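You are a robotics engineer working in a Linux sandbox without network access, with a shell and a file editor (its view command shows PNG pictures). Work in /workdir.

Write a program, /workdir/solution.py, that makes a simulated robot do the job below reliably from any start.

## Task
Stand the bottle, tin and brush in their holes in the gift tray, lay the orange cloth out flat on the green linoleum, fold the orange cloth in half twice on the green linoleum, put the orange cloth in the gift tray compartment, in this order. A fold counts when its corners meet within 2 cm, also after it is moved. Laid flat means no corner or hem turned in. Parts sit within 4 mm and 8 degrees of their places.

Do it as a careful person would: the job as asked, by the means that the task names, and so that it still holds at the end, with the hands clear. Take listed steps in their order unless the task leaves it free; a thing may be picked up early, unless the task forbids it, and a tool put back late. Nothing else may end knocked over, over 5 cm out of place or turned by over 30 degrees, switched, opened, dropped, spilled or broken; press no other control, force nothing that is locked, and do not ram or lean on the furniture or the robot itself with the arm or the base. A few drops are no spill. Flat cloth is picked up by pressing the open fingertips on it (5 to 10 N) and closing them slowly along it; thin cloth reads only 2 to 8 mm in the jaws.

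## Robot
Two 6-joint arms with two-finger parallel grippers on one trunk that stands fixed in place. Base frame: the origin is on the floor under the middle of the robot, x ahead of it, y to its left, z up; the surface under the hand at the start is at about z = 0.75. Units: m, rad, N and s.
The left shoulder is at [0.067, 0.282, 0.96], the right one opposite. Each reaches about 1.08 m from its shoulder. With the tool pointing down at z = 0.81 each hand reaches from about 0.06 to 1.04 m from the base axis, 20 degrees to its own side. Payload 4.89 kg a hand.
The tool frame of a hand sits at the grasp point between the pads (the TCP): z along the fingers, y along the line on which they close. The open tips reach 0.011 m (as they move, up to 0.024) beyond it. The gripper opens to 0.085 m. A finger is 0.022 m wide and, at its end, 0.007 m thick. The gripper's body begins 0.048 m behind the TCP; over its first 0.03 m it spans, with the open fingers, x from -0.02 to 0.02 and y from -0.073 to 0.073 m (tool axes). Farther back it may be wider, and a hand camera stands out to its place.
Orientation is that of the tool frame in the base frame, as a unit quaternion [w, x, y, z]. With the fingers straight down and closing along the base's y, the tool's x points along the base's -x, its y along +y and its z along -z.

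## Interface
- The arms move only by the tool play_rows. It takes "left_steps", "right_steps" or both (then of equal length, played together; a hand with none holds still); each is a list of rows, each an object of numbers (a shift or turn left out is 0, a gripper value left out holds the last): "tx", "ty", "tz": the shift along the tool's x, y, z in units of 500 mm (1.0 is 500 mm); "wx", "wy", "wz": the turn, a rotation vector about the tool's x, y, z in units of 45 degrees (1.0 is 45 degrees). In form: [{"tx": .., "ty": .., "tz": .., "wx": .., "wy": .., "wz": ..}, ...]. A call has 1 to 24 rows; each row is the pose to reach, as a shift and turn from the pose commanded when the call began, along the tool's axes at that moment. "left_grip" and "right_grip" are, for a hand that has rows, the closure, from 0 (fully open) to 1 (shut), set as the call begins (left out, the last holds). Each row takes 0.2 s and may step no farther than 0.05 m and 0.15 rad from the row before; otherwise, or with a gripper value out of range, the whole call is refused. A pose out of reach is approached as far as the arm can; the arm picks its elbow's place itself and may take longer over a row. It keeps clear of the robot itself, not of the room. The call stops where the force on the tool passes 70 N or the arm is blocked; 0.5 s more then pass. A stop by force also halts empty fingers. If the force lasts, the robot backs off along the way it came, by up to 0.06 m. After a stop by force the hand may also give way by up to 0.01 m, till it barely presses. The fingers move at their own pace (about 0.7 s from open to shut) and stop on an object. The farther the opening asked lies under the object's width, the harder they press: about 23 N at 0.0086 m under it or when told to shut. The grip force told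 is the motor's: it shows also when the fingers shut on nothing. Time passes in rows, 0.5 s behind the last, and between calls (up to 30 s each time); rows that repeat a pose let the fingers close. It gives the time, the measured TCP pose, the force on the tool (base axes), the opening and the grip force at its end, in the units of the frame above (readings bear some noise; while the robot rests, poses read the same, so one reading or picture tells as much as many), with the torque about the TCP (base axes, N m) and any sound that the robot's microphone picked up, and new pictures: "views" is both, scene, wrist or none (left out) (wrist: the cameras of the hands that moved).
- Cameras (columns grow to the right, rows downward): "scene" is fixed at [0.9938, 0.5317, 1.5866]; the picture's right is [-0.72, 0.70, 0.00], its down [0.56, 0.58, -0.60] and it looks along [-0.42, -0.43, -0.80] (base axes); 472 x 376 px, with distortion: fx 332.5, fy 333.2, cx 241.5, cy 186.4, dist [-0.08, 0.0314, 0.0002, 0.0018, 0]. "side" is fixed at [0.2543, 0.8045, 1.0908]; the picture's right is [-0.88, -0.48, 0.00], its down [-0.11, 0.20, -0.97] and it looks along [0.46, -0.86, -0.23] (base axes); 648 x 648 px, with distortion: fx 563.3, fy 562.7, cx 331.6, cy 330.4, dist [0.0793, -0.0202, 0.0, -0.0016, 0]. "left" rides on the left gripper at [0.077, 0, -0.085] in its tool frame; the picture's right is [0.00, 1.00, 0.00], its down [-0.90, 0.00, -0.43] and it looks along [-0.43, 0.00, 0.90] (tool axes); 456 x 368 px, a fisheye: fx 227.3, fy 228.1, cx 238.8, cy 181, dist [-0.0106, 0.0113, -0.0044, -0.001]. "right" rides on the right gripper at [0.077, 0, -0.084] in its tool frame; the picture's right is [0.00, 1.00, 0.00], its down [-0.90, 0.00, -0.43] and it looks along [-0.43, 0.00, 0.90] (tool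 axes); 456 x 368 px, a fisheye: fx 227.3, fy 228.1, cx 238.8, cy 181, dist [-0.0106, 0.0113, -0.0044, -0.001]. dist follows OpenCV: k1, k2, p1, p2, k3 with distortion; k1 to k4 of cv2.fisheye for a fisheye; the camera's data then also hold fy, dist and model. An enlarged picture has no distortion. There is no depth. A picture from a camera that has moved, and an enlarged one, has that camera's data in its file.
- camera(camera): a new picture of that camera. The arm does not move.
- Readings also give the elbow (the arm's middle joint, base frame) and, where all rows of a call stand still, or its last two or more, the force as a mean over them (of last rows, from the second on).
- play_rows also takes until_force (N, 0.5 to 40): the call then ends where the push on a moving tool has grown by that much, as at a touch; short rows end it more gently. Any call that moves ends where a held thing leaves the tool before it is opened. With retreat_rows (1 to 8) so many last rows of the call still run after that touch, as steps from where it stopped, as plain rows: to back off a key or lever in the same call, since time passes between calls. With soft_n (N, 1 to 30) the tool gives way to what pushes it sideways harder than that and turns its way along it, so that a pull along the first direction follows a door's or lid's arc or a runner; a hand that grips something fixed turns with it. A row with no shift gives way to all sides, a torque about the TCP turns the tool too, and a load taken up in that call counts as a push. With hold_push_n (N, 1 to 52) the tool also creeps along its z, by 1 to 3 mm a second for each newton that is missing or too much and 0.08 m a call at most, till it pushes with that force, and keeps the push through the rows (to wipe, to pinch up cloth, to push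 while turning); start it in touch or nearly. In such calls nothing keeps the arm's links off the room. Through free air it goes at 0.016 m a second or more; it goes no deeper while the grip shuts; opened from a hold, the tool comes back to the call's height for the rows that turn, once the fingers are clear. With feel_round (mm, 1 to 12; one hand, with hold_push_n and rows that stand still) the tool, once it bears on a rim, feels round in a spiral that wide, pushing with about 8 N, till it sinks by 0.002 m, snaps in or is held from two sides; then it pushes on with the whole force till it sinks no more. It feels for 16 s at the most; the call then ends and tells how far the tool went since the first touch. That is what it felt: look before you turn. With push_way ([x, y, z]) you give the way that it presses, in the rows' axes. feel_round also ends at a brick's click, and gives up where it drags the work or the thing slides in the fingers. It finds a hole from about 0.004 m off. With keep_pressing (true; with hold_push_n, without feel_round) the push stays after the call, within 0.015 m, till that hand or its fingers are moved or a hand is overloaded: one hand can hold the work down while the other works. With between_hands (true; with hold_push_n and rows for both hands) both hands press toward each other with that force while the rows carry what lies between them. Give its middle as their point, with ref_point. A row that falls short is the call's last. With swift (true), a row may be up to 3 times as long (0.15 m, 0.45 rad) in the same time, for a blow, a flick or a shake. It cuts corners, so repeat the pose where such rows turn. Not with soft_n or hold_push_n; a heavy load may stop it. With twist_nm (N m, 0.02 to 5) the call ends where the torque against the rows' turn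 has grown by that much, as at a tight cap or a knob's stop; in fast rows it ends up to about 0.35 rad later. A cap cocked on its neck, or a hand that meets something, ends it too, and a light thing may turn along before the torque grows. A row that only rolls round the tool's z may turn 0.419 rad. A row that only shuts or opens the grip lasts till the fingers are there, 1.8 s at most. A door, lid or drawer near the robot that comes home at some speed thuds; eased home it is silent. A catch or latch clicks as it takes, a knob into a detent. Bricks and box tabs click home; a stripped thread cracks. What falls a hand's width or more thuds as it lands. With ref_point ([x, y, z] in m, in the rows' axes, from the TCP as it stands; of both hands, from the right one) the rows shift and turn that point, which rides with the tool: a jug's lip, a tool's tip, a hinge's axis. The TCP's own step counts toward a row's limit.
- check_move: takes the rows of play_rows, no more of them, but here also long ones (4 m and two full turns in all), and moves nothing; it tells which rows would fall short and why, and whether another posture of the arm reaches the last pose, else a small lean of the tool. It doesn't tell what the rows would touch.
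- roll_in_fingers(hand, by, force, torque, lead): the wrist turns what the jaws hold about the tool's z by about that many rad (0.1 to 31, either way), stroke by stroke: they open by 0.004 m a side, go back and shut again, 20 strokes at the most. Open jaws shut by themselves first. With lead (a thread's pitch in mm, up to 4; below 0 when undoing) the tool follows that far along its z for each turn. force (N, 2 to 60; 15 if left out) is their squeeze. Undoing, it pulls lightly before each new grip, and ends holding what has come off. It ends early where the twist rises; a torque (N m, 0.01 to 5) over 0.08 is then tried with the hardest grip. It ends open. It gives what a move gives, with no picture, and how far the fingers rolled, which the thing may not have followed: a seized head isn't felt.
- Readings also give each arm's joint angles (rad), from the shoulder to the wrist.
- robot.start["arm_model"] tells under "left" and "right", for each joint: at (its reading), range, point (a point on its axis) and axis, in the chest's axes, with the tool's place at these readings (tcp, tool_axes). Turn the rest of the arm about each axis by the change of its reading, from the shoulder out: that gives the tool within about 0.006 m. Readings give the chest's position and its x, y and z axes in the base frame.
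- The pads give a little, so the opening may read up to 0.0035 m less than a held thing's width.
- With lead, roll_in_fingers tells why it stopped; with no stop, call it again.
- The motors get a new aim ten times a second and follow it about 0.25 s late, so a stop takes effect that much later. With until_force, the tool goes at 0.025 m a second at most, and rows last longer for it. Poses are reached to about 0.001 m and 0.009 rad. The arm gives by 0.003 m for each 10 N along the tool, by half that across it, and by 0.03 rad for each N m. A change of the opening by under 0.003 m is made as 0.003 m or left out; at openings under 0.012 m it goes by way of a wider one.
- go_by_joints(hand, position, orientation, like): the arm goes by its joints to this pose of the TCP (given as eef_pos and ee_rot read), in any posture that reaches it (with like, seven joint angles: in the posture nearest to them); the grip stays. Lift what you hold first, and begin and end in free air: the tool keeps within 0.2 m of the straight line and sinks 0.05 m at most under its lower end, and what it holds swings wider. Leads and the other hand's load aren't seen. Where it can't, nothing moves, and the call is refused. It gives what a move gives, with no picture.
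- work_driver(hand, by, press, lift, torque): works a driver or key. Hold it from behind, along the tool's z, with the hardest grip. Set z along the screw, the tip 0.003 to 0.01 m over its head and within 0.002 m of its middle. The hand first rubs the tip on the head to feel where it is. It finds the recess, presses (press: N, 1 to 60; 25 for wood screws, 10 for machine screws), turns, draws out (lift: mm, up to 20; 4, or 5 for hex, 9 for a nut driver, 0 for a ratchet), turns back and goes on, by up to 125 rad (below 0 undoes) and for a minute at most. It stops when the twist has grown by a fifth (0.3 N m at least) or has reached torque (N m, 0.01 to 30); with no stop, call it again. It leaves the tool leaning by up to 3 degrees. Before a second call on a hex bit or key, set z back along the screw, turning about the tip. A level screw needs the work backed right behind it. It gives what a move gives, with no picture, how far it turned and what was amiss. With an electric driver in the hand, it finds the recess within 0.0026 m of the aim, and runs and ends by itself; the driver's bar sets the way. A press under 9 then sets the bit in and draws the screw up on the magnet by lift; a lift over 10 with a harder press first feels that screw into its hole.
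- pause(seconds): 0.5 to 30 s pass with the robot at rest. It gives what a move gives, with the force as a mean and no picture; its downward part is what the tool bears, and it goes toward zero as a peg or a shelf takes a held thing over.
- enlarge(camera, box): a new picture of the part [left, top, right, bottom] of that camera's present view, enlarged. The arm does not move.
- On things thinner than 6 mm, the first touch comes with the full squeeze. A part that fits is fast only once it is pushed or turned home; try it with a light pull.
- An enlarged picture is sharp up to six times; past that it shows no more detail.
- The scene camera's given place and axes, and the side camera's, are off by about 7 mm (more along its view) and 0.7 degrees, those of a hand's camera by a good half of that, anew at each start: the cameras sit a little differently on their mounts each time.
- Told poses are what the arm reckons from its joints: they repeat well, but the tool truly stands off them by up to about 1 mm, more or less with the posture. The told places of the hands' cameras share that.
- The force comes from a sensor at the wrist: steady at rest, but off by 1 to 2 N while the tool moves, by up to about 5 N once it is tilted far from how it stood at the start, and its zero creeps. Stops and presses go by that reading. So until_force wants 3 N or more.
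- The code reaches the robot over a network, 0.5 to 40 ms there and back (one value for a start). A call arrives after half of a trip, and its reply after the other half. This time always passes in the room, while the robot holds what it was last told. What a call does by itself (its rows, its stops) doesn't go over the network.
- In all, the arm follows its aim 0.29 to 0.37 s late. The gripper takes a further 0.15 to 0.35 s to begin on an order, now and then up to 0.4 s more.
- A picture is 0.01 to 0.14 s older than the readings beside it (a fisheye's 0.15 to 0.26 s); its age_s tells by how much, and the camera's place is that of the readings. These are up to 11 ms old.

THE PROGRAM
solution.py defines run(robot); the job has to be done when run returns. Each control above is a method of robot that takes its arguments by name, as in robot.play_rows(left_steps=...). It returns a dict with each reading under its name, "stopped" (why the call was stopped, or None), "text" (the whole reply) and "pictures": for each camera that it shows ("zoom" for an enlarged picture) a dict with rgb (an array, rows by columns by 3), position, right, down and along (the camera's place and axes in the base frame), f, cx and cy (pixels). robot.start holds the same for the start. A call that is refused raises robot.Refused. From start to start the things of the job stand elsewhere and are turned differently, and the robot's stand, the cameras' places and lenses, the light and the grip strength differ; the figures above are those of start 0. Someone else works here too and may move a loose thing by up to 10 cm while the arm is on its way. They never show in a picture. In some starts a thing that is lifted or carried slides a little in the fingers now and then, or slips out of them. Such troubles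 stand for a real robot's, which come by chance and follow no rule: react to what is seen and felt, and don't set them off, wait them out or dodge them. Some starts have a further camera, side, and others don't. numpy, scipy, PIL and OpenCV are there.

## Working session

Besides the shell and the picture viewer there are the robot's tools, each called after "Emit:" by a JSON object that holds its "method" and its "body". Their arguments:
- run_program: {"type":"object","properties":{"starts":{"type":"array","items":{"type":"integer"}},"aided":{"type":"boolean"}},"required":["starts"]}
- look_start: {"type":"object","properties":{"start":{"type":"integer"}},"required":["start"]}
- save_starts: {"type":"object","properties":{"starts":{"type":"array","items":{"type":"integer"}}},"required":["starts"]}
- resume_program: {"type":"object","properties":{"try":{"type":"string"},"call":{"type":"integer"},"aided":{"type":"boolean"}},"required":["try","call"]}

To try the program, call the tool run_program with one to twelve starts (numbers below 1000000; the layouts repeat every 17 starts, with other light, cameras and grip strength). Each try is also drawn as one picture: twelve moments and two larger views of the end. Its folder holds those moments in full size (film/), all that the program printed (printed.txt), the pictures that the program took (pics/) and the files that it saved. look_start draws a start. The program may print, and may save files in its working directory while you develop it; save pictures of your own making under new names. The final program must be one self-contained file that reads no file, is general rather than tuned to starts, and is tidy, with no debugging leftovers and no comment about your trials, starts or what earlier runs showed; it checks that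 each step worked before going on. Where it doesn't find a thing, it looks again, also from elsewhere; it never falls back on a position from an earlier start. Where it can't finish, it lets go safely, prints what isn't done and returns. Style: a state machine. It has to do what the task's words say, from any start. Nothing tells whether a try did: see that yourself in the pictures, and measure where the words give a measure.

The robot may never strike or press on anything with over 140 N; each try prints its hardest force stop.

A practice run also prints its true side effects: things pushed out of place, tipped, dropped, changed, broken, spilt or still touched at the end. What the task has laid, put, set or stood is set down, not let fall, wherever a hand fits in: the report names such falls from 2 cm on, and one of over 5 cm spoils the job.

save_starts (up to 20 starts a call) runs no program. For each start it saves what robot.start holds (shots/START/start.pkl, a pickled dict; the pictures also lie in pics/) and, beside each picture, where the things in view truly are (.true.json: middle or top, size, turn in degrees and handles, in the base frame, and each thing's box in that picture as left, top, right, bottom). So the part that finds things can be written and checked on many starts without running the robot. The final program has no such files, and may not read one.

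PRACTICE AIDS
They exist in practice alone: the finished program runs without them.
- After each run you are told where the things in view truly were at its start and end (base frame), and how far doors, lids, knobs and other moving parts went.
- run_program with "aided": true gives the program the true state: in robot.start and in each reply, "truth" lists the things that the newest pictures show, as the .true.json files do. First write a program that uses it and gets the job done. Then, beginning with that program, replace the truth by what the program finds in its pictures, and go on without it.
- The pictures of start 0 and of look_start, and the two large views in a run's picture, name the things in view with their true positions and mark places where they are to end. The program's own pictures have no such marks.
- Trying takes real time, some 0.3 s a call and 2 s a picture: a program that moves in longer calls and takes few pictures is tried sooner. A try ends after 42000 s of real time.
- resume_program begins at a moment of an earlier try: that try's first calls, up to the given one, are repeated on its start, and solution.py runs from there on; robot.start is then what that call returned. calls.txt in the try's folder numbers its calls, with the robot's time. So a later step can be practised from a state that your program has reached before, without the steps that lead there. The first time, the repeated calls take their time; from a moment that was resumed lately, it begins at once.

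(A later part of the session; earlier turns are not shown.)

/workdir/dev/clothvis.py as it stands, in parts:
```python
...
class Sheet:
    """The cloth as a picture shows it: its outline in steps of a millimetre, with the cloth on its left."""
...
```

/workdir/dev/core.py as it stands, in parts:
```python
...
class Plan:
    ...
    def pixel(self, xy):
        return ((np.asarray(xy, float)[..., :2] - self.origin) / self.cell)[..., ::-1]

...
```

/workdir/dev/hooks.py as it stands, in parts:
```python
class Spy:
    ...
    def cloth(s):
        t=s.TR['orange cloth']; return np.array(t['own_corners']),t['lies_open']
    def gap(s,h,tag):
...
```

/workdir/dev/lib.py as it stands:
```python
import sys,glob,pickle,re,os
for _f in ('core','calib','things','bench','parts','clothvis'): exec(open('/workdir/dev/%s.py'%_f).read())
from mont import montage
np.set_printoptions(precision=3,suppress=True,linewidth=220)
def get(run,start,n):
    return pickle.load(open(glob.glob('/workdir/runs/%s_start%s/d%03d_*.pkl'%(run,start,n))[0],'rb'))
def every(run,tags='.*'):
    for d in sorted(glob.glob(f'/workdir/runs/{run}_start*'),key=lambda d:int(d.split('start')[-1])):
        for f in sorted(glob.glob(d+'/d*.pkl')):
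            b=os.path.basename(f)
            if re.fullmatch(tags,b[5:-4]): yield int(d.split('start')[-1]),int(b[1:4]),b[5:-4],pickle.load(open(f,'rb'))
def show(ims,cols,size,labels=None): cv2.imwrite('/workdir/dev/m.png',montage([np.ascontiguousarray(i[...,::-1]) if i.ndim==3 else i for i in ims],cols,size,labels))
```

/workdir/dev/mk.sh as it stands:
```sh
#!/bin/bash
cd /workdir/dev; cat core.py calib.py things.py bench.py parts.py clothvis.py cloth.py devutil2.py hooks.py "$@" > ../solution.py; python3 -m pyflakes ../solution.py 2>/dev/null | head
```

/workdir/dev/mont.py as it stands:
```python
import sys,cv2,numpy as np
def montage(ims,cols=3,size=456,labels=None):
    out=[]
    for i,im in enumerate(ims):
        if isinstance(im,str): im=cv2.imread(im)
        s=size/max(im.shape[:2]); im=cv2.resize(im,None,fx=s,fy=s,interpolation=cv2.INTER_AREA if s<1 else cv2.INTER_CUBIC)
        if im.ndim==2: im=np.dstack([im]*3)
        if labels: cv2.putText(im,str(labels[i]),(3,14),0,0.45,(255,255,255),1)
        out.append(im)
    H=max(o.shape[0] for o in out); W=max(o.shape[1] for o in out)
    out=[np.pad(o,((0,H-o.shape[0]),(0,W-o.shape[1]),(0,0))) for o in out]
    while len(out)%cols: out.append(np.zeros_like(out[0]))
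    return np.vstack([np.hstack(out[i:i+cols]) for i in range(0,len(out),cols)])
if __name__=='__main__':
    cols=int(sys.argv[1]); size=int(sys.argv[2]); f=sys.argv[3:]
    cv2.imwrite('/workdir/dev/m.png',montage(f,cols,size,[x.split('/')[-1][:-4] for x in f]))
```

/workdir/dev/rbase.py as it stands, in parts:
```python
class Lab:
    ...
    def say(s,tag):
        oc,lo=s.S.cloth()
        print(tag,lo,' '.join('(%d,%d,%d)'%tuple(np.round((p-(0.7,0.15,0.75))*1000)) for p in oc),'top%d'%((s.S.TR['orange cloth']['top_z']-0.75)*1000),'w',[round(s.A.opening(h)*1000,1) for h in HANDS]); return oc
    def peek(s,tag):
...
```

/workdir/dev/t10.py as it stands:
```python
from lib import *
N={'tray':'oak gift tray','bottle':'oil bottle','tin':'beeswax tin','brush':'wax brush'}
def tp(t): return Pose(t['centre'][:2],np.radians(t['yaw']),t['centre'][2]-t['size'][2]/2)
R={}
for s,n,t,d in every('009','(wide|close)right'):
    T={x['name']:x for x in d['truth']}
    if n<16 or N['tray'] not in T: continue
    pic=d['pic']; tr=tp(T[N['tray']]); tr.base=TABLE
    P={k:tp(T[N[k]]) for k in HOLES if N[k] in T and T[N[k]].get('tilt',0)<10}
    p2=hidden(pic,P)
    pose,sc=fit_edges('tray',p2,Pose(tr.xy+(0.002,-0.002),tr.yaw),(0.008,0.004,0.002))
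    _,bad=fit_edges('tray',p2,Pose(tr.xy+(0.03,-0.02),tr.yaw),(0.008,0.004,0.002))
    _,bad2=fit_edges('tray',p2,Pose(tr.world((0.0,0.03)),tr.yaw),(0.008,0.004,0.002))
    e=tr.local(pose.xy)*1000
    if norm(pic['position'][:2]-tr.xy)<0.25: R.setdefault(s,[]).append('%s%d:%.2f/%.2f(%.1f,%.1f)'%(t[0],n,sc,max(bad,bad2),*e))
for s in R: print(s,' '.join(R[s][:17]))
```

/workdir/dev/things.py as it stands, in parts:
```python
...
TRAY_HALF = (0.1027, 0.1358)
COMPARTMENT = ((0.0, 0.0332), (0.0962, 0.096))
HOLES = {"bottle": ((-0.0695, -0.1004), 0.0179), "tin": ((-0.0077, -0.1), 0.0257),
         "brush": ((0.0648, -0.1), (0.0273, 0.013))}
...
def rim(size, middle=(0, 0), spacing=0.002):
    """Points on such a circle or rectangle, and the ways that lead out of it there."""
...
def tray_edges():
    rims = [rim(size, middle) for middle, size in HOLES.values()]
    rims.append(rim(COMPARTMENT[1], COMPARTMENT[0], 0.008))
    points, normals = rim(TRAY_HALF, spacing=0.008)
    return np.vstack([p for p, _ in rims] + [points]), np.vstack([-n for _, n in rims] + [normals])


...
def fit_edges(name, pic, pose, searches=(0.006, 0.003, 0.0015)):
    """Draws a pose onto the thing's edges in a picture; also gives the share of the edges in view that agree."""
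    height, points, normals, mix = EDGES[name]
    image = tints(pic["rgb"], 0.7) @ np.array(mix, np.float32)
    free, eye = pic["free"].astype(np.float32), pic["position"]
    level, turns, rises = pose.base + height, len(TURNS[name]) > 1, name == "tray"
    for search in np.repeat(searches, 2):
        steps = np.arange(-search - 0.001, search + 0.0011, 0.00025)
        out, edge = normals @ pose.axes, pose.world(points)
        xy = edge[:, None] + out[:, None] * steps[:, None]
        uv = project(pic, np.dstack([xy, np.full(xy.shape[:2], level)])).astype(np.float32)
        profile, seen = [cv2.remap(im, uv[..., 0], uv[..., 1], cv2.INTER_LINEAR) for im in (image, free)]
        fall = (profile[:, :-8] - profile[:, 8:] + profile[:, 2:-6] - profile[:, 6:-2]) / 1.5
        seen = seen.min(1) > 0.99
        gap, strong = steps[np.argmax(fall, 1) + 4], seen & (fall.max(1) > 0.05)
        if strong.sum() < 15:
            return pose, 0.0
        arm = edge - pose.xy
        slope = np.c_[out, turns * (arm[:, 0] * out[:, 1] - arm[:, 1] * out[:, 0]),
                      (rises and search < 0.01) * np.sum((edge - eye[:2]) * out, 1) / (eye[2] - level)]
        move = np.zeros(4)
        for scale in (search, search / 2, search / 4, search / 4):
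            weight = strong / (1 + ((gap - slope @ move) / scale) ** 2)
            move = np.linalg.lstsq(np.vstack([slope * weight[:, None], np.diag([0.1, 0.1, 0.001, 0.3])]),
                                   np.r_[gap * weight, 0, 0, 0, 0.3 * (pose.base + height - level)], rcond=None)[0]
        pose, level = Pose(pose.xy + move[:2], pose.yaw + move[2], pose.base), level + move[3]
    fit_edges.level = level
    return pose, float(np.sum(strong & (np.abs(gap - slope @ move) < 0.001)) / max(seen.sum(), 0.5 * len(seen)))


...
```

View /workdir/dev/m.png

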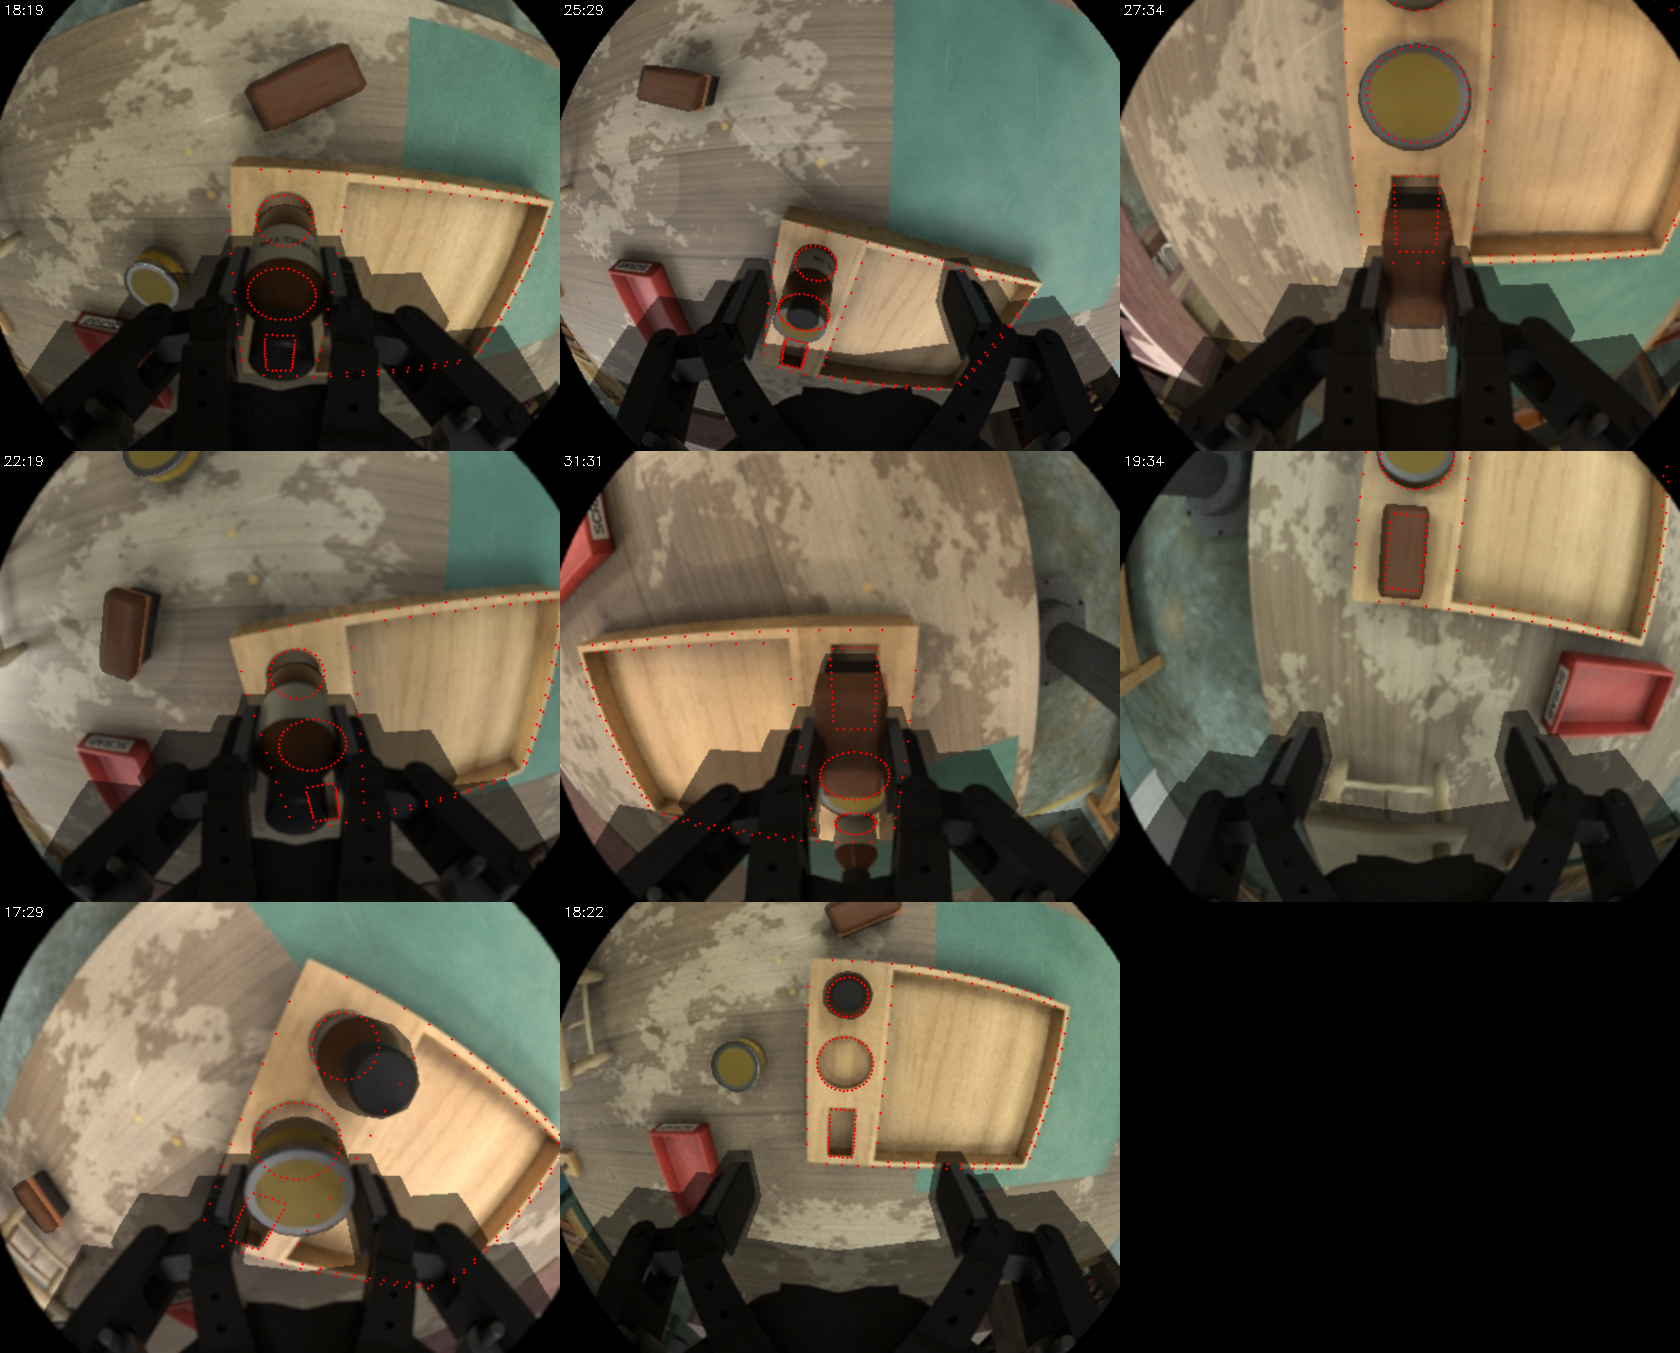

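```bash
cd /workdir/dev; export PYTHONPATH=$PYTHONPATH:/workdir/dev:/workdir; python3 - <<'E'
s=open('things.py').read()
s=s.replace('''    rims = [rim(size, middle) for middle, size in HOLES.values()]
    rims.append(rim(COMPARTMENT[1], COMPARTMENT[0], 0.008))
    points, normals = rim(TRAY_HALF, spacing=0.008)''','''    rims = [rim(size, middle, 0.004) for middle, size in (*HOLES.values(), COMPARTMENT)]
    points, normals = rim(TRAY_HALF, spacing=0.004)''')
s=s.replace('''    fit_edges.level = level
    return pose, float(np.sum(strong & (np.abs(gap - slope @ move) < 0.001)) / max(seen.sum(), 0.5 * len(seen)))
''','''    agree, lengthwise = strong & (np.abs(gap - slope @ move) < 0.0012), np.abs(normals[:, 0]) > 0.7
    return pose, min(float(agree[kind].sum() / max(seen[kind].sum(), min(20, 0.5 * kind.sum()))) for kind in (lengthwise, ~lengthwise))
''')
open('things.py','w').write(s)
E
python3 t10.py | cut -c1-460
```

```text
17 w16:0.73/0.10(-1.8,-1.5) w19:0.88/0.00(-0.6,-0.3) c20:1.00/0.12(-0.9,0.3) c21:1.00/0.30(-1.3,-0.3) w22:0.88/0.10(-0.8,-1.0) w26:0.94/0.04(-0.4,-1.1) w29:0.55/0.02(-1.0,-0.7) c30:0.82/0.09(-0.9,-0.4) c31:0.25/0.24(-0.3,-0.8) w32:0.85/0.08(-0.5,-1.7) w35:0.48/0.01(0.8,-2.2) w36:0.90/0.05(-0.5,-1.5) c40:0.91/0.26(0.2,0.0) c41:0.91/0.57(-0.2,-0.3) c42:0.91/0.30(-0.0,-0.4) w43:0.68/0.05(0.6,-0.7) w44:0.90/0.03(-0.5,-1.7)
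18 w16:0.98/0.09(-1.2,0.0) w19:1.00/0.05(-0.9,0.1) c20:0.95/0.18(0.2,0.2) c21:1.00/0.31(-0.5,0.2) w22:0.99/0.05(-0.7,-0.3) c23:0.00/0.05(2.1,-1.9) w24:0.83/0.12(0.5,0.3) w25:0.92/0.19(-0.4,-0.1) w26:0.93/0.19(-0.4,-0.1) w27:0.97/0.07(-0.7,-0.4) c28:0.00/0.00(2.1,-1.9) w29:0.86/0.30(-0.1,-0.2) c30:0.25/0.18(0.0,0.2) c31:0.25/0.22(0.4,0.3) c32:0.25/0.21(0.5,0.3) w33:0.98/0.13(-0.6,-0.5) c34:0.25/0.10(0.4,0.7)
19 w16:0.87/0.04(-1.4,-1.7) c17:0.05/0.15(-1.0,-0.6) w18:0.83/0.14(0.9,-1.4) w19:0.99/0.27(0.8,-1.3) c20:1.00/0.10(0.6,-0.7) c21:1.00/0.23(-0.0,-1.2) w22:0.90/0.06(0.6,-1.9) c23:0.00/0.00(2.1,1.9) w25:0.73/0.17(1.8,-0.6) c26:0.93/0.21(1.5,-0.7) c27:0.25/0.14(-0.0,-1.0) w28:0.96/0.08(1.1,-1.2) c29:0.95/0.00(1.7,-0.9) w31:0.93/0.11(0.2,-1.4) c32:0.88/0.14(2.1,-1.3) c33:1.00/0.24(1.4,-0.2) w34:0.97/0.13(0.5,-0.0)
20 w16:0.85/0.10(-3.0,0.0) w17:0.78/0.08(-1.7,-0.9) w18:0.75/0.21(-2.0,-0.4) w21:0.99/0.26(-1.9,-0.7) c22:0.94/0.27(-1.6,-1.2) c23:1.00/0.26(-1.7,-0.5) w24:0.99/0.29(-1.7,0.2) c25:0.00/0.00(-1.5,0.3) w28:0.96/0.16(-2.8,1.0) c29:0.00/0.00(-1.5,0.4) w30:1.00/0.30(-2.1,0.8) c31:0.00/0.00(-1.5,-2.4) w33:0.83/0.17(-1.9,-1.5) c34:0.83/0.15(-1.7,-1.5) c35:0.25/0.26(-0.5,-0.8) w36:0.79/0.22(-0.9,-0.6) c37:0.00/0.21(-1.5,-2.4)
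21 w16:0.92/0.06(-0.1,-1.9) w19:1.00/0.22(0.7,-1.0) c20:1.00/0.30(-0.1,0.1) c21:0.98/0.35(-0.6,-0.2) w22:0.95/0.11(0.1,-0.9) c23:0.00/0.00(2.3,1.7) w25:0.92/0.20(-0.3,-0.7) w26:0.94/0.22(-0.4,-0.7) w27:0.98/0.05(-0.5,-1.0) c28:0.00/0.00(2.3,1.7) w29:0.86/0.26(0.9,-0.9) c30:0.25/0.14(-0.1,-0.3) c31:0.25/0.11(0.0,-0.1) c32:0.25/0.21(-0.1,-0.1) w33:0.95/0.07(0.4,-1.1) c34:0.50/0.16(1.7,-0.5) c35:0.43/0.21(2.1,-0.1)
22 w16:0.85/0.03(-1.2,-1.3) c17:0.00/0.00(1.6,-2.3) w19:0.63/0.02(-1.0,-1.5) w20:0.63/0.02(-0.9,-1.5) w21:0.61/0.02(-0.9,-1.8) w22:0.62/0.02(-0.9,-1.7) w23:0.59/0.02(-1.0,-1.7) w24:0.64/0.02(-1.0,-1.6) w25:0.81/0.07(-1.1,-2.3) c26:0.00/0.00(1.6,-2.3) w27:0.74/0.05(-1.7,-1.8) c28:0.95/0.25(0.0,-2.0) w29:0.76/0.04(-0.9,-1.9) w30:0.63/0.02(-1.3,-2.3) w31:0.62/0.02(-1.3,-2.3) w32:0.66/0.02(-1.3,-2.2) w33:0.66/0.02(-1.3,-2.1)
25 w19:0.95/0.05(-0.9,-1.0) c20:1.00/0.15(0.2,-0.7) c21:0.98/0.27(-0.5,-0.3) w22:0.99/0.07(-0.9,-0.9) c23:0.00/0.00(2.5,-1.4) w25:0.86/0.16(-1.0,-0.4) w26:0.85/0.12(-0.9,-0.4) w27:0.97/0.06(-1.1,-0.9) c28:0.00/0.00(2.5,-1.4) w29:0.91/0.04(-0.3,-1.0) c31:0.25/0.22(-0.1,0.1) c32:0.25/0.12(0.4,-0.3) c33:0.25/0.16(-0.1,-0.4) w34:1.00/0.06(-0.8,-1.0) c35:0.25/0.15(0.5,-0.3) c36:0.25/0.15(0.1,-0.3) c37:0.25/0.15(-0.1,-0.3)
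27 w17:0.91/0.12(-1.1,1.3) w18:0.72/0.21(-1.3,0.5) w19:0.71/0.12(-1.6,-0.0) c20:0.65/0.25(-2.7,0.4) w22:0.97/0.23(-1.8,-0.4) c23:0.98/0.28(-1.5,-1.2) c24:1.00/0.27(-1.2,0.4) w25:0.98/0.18(-1.6,0.9) w28:0.88/0.18(-1.1,-1.5) c29:0.94/0.20(-1.0,-1.2) c30:0.25/0.23(0.1,-0.3) w31:0.96/0.17(-0.6,-0.6) w34:0.92/0.20(-0.4,-0.5) w35:0.92/0.18(-0.4,-0.6) w36:0.86/0.18(-1.3,-0.9) w37:0.80/0.12(-1.9,1.6) w41:0.72/0.07(-2.5,2.5)
30 w16:0.91/0.02(-2.0,-2.4) c17:0.20/0.15(3.6,3.6) w18:0.85/0.26(-0.2,-1.7) w19:0.96/0.14(-0.6,-1.8) c20:1.00/0.00(-0.6,-1.5) c21:0.91/0.26(-1.6,-1.3) w22:0.94/0.09(-0.8,-1.8) w23:0.77/0.02(-0.5,-2.2) w24:0.93/0.04(-1.7,-1.9) c26:0.00/0.00(2.0,2.0) w28:0.73/0.10(0.3,-1.4) c29:0.93/0.21(0.3,-1.4) c30:0.25/0.13(-0.8,-0.8) w31:0.89/0.08(-0.3,-1.0) c32:0.55/0.00(-0.6,-0.8) w34:0.55/0.09(0.6,-0.2) c35:0.65/0.30(5.8,-1.3)
31 w16:0.82/0.02(2.5,-1.0) w19:0.84/0.28(1.5,-1.4) c20:0.88/0.14(0.9,-0.8) c21:0.97/0.21(0.4,-1.2) w22:0.92/0.08(1.2,-1.6) c23:0.00/0.00(1.4,2.5) w25:0.74/0.05(1.0,-0.6) c26:0.96/0.12(0.8,-0.9) c27:0.25/0.24(0.6,-1.0) w28:0.94/0.06(1.1,-1.0) c29:0.00/0.00(1.4,2.5) w31:0.60/0.07(1.4,-0.8) w32:0.60/0.08(1.3,-0.8) w33:0.81/0.09(1.5,-0.7) w34:0.86/0.04(2.1,-1.6) c35:0.00/0.00(1.4,2.5) w36:0.73/0.14(1.4,-2.4)
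```

```bash
cd /workdir/dev; export PYTHONPATH=$PYTHONPATH:/workdir/dev:/workdir; cat c1.py; ls ../runs/010_start36 | head -40 | tr '\n' ' '; cat > t12.py <<'E'
from lib import *
ims=[];lab=[];done=set()
for s,n,t,d in every('010','.*closel'):
    a=d['args']
    if s in done or n<14: continue
    done.add(s)
    sh=Sheet(d['pic'],a[1],a[2],d['lino']); im=sh.plan.rgb.copy(); px=lambda p:tuple(sh.plan.pixel(p).round().astype(int))
    T=[x for x in d['truth'] if x['name']=='orange cloth'][0]
    for i,k in enumerate(T['own_corners']): cv2.circle(im,px(k),2,(0,0,255),-1); cv2.putText(im,'%d:%d'%(i,(k[2]-.75)*1000),px(k),0,.4,(255,255,255))
    for c in sh.corners: cv2.circle(im,px(c.xy),5,(0,255,0),1); cv2.putText(im,'%.1f'%c.flaw,tuple(np.add(px(c.xy),(-10,16))),0,.4,(0,255,0))
    ims.append(im[40:-40,40:-40]); lab.append('%d:%d'%(s,n))
show(ims,4,400,lab)
E
python3 t12.py
```

```text
def run(robot):
    import traceback
    B=Bench(robot); T=Tray(B); C=Cloth(B); A=B.arms; S=Spy(robot,B); out=S.out; k=layout(robot.start)
    C.nip=(0.022,0.026,0.030)[k%3]; C.lean=(0.75,0.4)[(k//3)%2]; C.drop=(0.013,0.009)[(k//3)%2]
    out.append('nip%d lean%.2f|'%(C.nip*1000,C.lean))
    S.trace(C,'look','trail','spread','drape','lay_again','let_go','fold_first','fold_second','pinch','view')
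    op=C.pinch
    def pinch(g,*a,**kw):
        log('grasps',g,a)
        try: op(g,*a,**kw)
        finally:
            out.append('['+','.join('%.1f'%(A.opening(h)*1000) for h in g)+']')
            for h in g: S.gap(h,S.tag)
    C.pinch=pinch
    ov=C.view
    def view(*a,**kw):
        sh=ov(*a,**kw); oc,lo=S.cloth(); log('truth',oc.tolist(),lo,'area %.3f'%(sh.area/CLOTH**2))
        for c in sorted(sh.corners,key=lambda c:c.flaw)[:5]: log('   corner',c.xy,'flaw %.1f a%d b%.1f s%.2f r%d'%(c.flaw,np.degrees(c.angle),c.blunt*1000,c.shading,c.run*1000),'err %.1f'%(1000*np.linalg.norm(oc[:,:2]-c.xy,axis=1).min()))
        if C.holding: log('length',C.far_end(sh)[1])
        return sh
    C.view=view
    def box(sh):
        b=cv2.boxPoints(cv2.minAreaRect(sh.line.astype(np.float32)*1000))/1000
        return b[np.argsort([heading(p-b.mean(0)) for p in b])]
    try:
        B.find_lino(); B.survey(); T.find()
        s=T.shift_for_cloth(); log('shift',s)
        if norm(s)>0: T.slide(s)
        sq=None
        for rnd in range(6):
            try:
                sh=C.look(); sq=sh.square(); log('report',getattr(sh,'report',None)); lo=S.cloth()[1]; out.append('open%.2f'%lo)
                if sq or rnd>=4 and lo>0.9: break
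                pairs=sh.hem_pairs()
                if pairs: out.append('again'); C.lay_again(*pairs[0])
                else: out.append('out'); C.open_out(sh)
            except Trouble as e:
                log('TROUBLE',e); out.append('!'+str(e)[:40]); C.let_go()
        else: raise Trouble('never flat')
        out.append('FLAT' if sq else 'roughly')
        if not sq: sq=[min(sh.corners,key=lambda c:norm(c.xy-p)) for p in box(sh)]
        oc=S.cloth()[0]; idx=[int(np.argmin(np.linalg.norm(oc[:,:2]-c.xy,axis=1))) for c in sq]
        mm=lambda v:'(%s)'%','.join('%d'%round(x*1000) for x in v)
        C.fold_first(sq)
        sh=C.view('left',C.place+(-0.06,0),0.17); oc=S.cloth()[0][idx]; out.append('F1'+mm(oc[1]-oc[0])+mm(oc[2]-oc[3]))
        b=box(sh); aside=(0.068,0.045,0.025,0.045)[k%4]; depth=(0.026,0.034)[(k//4)%2]; out.append('aside%d d%d'%(aside*1000,depth*1000))
        C.fold_second(b[0],b[3],aside,depth)
        sh=C.view('left',C.place+(-0.07,0.07),0.12); oc=S.cloth()[0][idx]; out.append('F2'+''.join(mm(oc[i]-oc[3]) for i in(2,1,0)))
        b=box(sh); ctr=b.mean(0); ex=unit(b[2]-b[3]); ey=unit(b[0]-b[3]); mode=('corner','edge35','mid')[(k+k//3)%3]; out.append(mode)
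        if mode=='corner': g=(b[3],unit(ex+ey)); depth=0.045; L=0.198-depth
        else: g=(b[3]+ey*(0.035 if mode=='edge35' else 0.07),ex); depth=0.032; L=0.14-depth
        S.tag='stow'; C.pinch(dict(right=g),depth)
        tray=B.things['tray']; goal=tray.world(COMPARTMENT[0]); turn=wrap(tray.yaw-heading(ex),np.pi/2)
        R2=spin(UP*turn); inward=(R2@at(g[1],0))[:2]; spot=goal+(R2@at(g[0]+g[1]*depth-ctr,0))[:2]+inward*0.008
        rot=leaned(R2@A.rot('right'),inward,0.5); t0=A.tips('right'); H=TRAY_TOP+max(L,0.13)+0.01
        C.carry(dict(right=(at(t0[:2]+g[1]*L*0.7,TABLE+L),A.rot('right'))),dict(right=(at(t0[:2]+g[1]*L*0.7,H),A.rot('right'))),dict(right=(at(spot+inward*(L+0.005),H),rot)),step=0.03,rest=2)
        S.side('carried')
        C.carry(*[dict(right=(at(spot+inward*((L+0.005)*(1-t)-0.012*np.sin(np.pi*t)),TABLE+0.005+L*(1-t)+0.016*t),rot)) for t in np.linspace(0,1,8)],step=0.025)
        C.depth=0.008; C.release(['right'],-inward)
        sh=C.view('right',goal,0.13,TABLE+0.008); oc=S.cloth()[0][idx]; out.append('END'+''.join(mm(oc[i]-oc[3]) for i in(2,1,0)))
    except Exception as e:
        log(traceback.format_exc()); out.append(repr(e)[:100])
    print(' '.join(out))
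calls.txt d001_x_wides.pkl d002_x_widel.pkl d003_x_wider.pkl d004_x_widel.pkl d005_x_closel.pkl d006_x_wider.pkl d007_x_closer.pkl d008_x_widel.pkl d009_x_closel.pkl d010_x_wider.pkl d011_x_closer.pkl d012_x_widel.pkl d013_x_closel.pkl d014_x_wider.pkl d015_x_closer.pkl d016_x_wider.pkl d017_look_closel.pkl d018_trail_gapl.pkl d019_trail_closer.pkl d020_trail_gapl.pkl d021_trail_closer.pkl d022_spread_gapr.pkl d023_spread_closer.pkl d024_spread_gapr.pkl d025_look_closel.pkl d026_lay_again_gapl.pkl d027_lay_again_gapr.pkl d028_look_closel.pkl d029_look_closel.pkl d030_look_closel.pkl d031_lay_again_gapl.pkl d032_lay_again_gapr.pkl d033_look_closel.pkl d034_look_closel.pkl d035_look_closel.pkl d036_lay_again_gapl.pkl d037_lay_again_gapr.pkl d038_look_closel.pkl d039_fold_first_gapl.pkl 
```

View /workdir/dev/m.png

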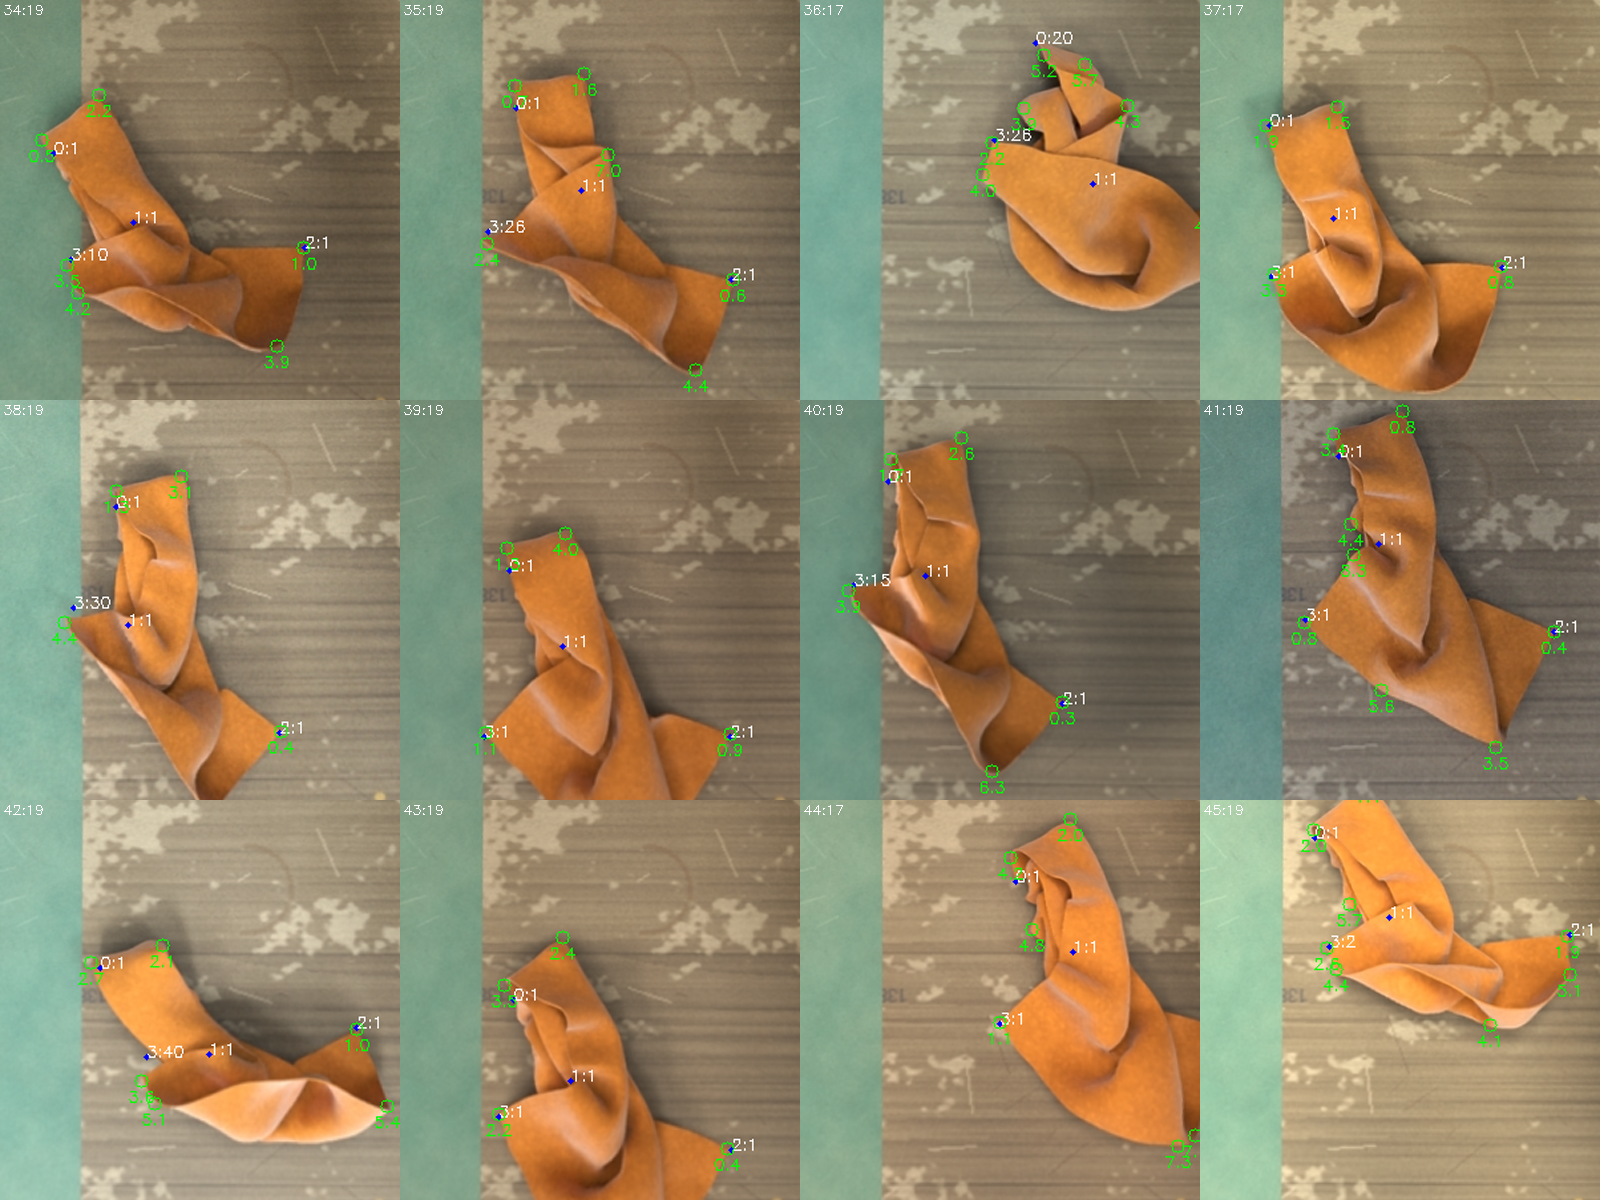

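```bash
cd /workdir/dev; export PYTHONPATH=$PYTHONPATH:/workdir/dev:/workdir; cat > t13.py <<'E'
from lib import *
N={'tray':'oak gift tray','bottle':'oil bottle','tin':'beeswax tin','brush':'wax brush'}
R={}
for s,n,t,d in every('009','wideright'):
    T={x['name']:x for x in d['truth']}; pic=d['pic']
    if n<16: continue
    tcp=pic['position']-pic['tool']@np.array([0.077,0,-0.084])
    for k in HOLES:
        x=T.get(N[k])
        if x and x['foot_top_z'][0]>0.785:
            R.setdefault(s,[]).append('%s%d:%s t%d'%(k[:2],n,np.round(pic['tool'].T@(x['centre']-tcp)*1000).astype(int),x['tilt']))
for s in R: print(s,' '.join(R[s][:8]))
E
python3 t13.py; cd ../runs; for s in 17 22 25; do echo == $s; grep -B4 -A3 "TROUBLE a move" 009_start$s/log.txt | cut -c1-170; done; grep -h -B1 "has been moved" 009_start*/log.txt | grep loc; grep -h "^loc" 009_start*/log.txt | awk '{print $2,$4,$5,$6,$7}' | grep brush | sort -k2 | head -50 | tr '\n' ';'
```

```text
17 bo19:[-3  3 10] t1 ti29:[-3  3 24] t1
18 bo19:[ 3 -4 11] t0 ti25:[ 3 -4 26] t0 ti26:[ 3 -4 26] t0 br41:[ 3 -4 30] t0 br42:[ 3 -4 30] t0 br43:[ 3 -4 30] t0 br44:[ 3 -4 30] t0 br45:[ 3 -3 30] t0
19 bo19:[-3  1 12] t0 ti25:[-3  1 26] t0 br31:[-3  1 31] t1
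20 bo21:[0 6 7] t0 ti33:[-1  5 21] t1 br39:[-2  6 26] t0 br40:[-2  6 26] t0 br41:[-1  5 25] t0 br42:[-1  5 25] t0 br43:[-2  5 25] t0 br44:[-2  5 25] t0
21 bo19:[ 2 -3 10] t0 ti25:[ 1 -3 23] t0 ti26:[ 1 -3 23] t0 br47:[ 4 -3 25] t1 br48:[ 5 -3 25] t0
22 bo19:[-2  1 15] t0 bo20:[-2  1 15] t0 bo21:[-2  1 15] t0 bo22:[-2  1 15] t0 bo23:[-2  1 15] t0 bo24:[-2  1 15] t0 bo30:[-2  2  7] t1 bo31:[-2  2  7] t1
25 bo19:[-5  1 19] t0 ti25:[-5  1 30] t0 ti26:[-5  1 30] t0
27 bo22:[-2  3 11] t1 ti28:[-2  2 26] t0 br34:[ 2  2 32] t0 br35:[ 2  2 32] t0
30 bo19:[-1 -2  7] t1 ti28:[-1 -2 28] t0 br34:[ 0 -2 27] t1
31 bo19:[-2 -1  3] t0 ti25:[-3 -1 16] t0 br31:[-2 -2 22] t1 br32:[-2 -2 22] t1
== 17
  56.2 {'until_force': 6} [ 0.583 -0.21   0.788] [-0.7  0.1 -0.3] 0.0745 0.1 None 
  57.7 {'right_grip': 0.5545134818288393} [ 0.583 -0.21   0.788] [ 0.  -0.2 -0.2] 0.0497 29.4 None 
took tin ((0, 0.05), 0)
  59.2 {} [ 0.632 -0.18   0.852] [ 0.   0.8 -0.8] 0.0383 0.1 stopped in row 4 (right hand): the held thing left the tool; the commanded pose is now the measured one 
TROUBLE a move was stopped: stopped in row 4 (right hand): the held thing left the tool; the commanded pose is now the measured one
  60.6 {'right_grip': 0.003516998827666984} [ 0.632 -0.18   0.852] [-0.3  0.5 -0.7] 0.0848 0.1 None 
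  61.9 {} [ 0.632 -0.18   0.953] [-0.6  0.5 -1.1] 0.0848 0.0 None 
fit tray 25 0.50 z0.7775 [-2.3  0.7] 0.3
--
  90.2 {'until_force': 6} [ 0.637 -0.399  0.793] [-0.1  0.3  0.2] 0.0853 0.0 None 
  91.4 {'right_grip': 0.4372801875732708} [ 0.637 -0.399  0.793] [-0.5  0.2  0.7] 0.0599 29.9 None 
took brush ((1.5707963267948966, 0.06), 0)
  95.1 {} [ 0.759 -0.189  0.977] [-0.2  1.   0.4] 0.0483 0.1 stopped in row 15 (right hand): the held thing left the tool; the commanded pose is now the measured one 
TROUBLE a move was stopped: stopped in row 15 (right hand): the held thing left the tool; the commanded pose is now the measured one
  96.5 {'right_grip': 0.003516998827666984} [ 0.759 -0.189  0.977] [0.  1.4 0.5] 0.0853 0.1 None 
  97.8 {} [ 0.759 -0.189  1.077] [ 0.   0.8 -0.6] 0.0853 0.1 None 
fit tray 35 0.37 z0.7779 [-2.1 -1.8] -0.2
== 22
  73.5 {'until_force': 6} [ 0.583 -0.27   0.787] [1.  0.4 0.8] 0.0744 0.1 None 
  75.0 {'right_grip': 0.5545134818288393} [ 0.583 -0.27   0.788] [1.1 0.5 1.6] 0.05 25.6 None 
took tin ((0, 0.05), 0)
  76.6 {} [ 0.585 -0.269  0.915] [0.3 0.5 0.9] 0.0384 0.1 stopped in row 5 (right hand): the held thing left the tool; the commanded pose is now the measured one 
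TROUBLE a move was stopped: stopped in row 5 (right hand): the held thing left the tool; the commanded pose is now the measured one
  78.3 {'right_grip': 0.003516998827666984} [ 0.585 -0.268  0.916] [0.1 1.1 0.9] 0.0848 0.0 None 
  79.6 {} [ 0.585 -0.269  1.015] [0.6 0.3 0.6] 0.0848 0.0 None 
fit tray 46 0.40 z0.7804 [-1.8 -3.2] 0.5
== 25
  86.6 {'until_force': 6} [ 0.644 -0.341  0.798] [0.6 0.1 0.1] 0.052 0.1 None 
  88.0 {'right_grip': 0.8124267291910903} [ 0.644 -0.341  0.798] [0.8 0.2 0.5] 0.0279 43.1 None 
took brush ((0, 0.028), 0)
  90.5 {} [ 0.787 -0.306  0.848] [0.5 0.2 0.2] 0.016 0.1 stopped in row 8 (right hand): the held thing left the tool; the commanded pose is now the measured one 
TROUBLE a move was stopped: stopped in row 8 (right hand): the held thing left the tool; the commanded pose is now the measured one
  92.3 {'right_grip': 0.003516998827666984} [ 0.787 -0.306  0.848] [0.4 0.1 0. ] 0.0853 0.1 None 
  93.6 {} [ 0.787 -0.306  0.949] [ 0.4 -0.2 -0.1] 0.0853 0.1 None 
fit tray 42 0.56 z0.7809 [-1.5 -2.7] -0.4
loc tin 26 0.02 [-23.4 -94.9] -81.0
loc brush 55 0.80 [ 7.7 -3.2] 4.0
loc brush 40 0.09 [-13.9 -43. ] 5.0
loc tin 51 0.02 [-16.6 -61.8] -8.0
loc brush 44 0.37 [1.8 8.8] 16.0
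brush 0.01 [ -35.9 -183.4];brush 0.01 [ -88.7 -218.5];brush 0.01 [21.3 23.2] -60.0;brush 0.02 [ 4.9 -160.5];brush 0.02 [-214.7 69.2] -79.0;brush 0.02 [-364.1 -99.4] 14.0;brush 0.03 [-141.4 -154.1] 39.0;brush 0.03 [-412. -176.4] -76.0;brush 0.09 [-13.9 -43. ];brush 0.12 [ 27.3 -48.5];brush 0.13 [-237. -292.4] 4.0;brush 0.13 [-64.7 -53.8] -49.0;brush 0.14 [-205.1 -200.4] 34.0;brush 0.15 [-135.1 113.6] 14.0;brush 0.16 [138.3 73.2] -90.0;brush 0.18 [-199. 25.6] 74.0;brush 0.20 [131.5 104.6] 10.0;brush 0.21 [138.3 79.2] 80.0;brush 0.21 [141.5 140.6] 0.0;brush 0.21 [175.5 86.6] 10.0;brush 0.21 [211.5 310.6] -90.0;brush 0.21 [211.5 316.6] -90.0;brush 0.22 [173.5 160.6] 80.0;brush 0.23 [-157.4 -142.6] 64.0;brush 0.28 [ -8.9 -29.;brush 0.29 [-110.4 -56.1] -1.0;brush 0.31 [-14.9 -8.4] -4.0;brush 0.31 [167.5 202.6] 0.0;brush 0.31 [167.5 202.6] 0.0;brush 0.33 [ -6.3 -18.6];brush 0.34 [ 175.5 -327.4];brush 0.34 [ 5.6 -4.1];brush 0.37 [1.8 8.8] 16.0;brush 0.38 [ 175.5 -317.4];brush 0.43 [ 5.4 -0.;brush 0.47 [-5.1 -0.6] 6.0;brush 0.48 [ 6. -1.];brush 0.48 [19.5 3.8] -6.0;brush 0.48 [6.6 0.3] -1.0;brush 0.49 [ 5.3 -0.6];brush 0.49 [6.4 0.2] -1.0;brush 0.50 [-2.4 -7.2] -9.0;brush 0.51 [ -0.7 -11.8];brush 0.51 [-3.2 -7.6] -9.0;brush 0.51 [-7.2 1. ];brush 0.51 [-7.3 -0.2] -4.0;brush 0.51 [19.8 2.9] -6.0;brush 0.51 [6.6 0.3] -1.0;brush 0.52 [ -4.3 -11.;brush 0.52 [ 1.9 -0.5];
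```

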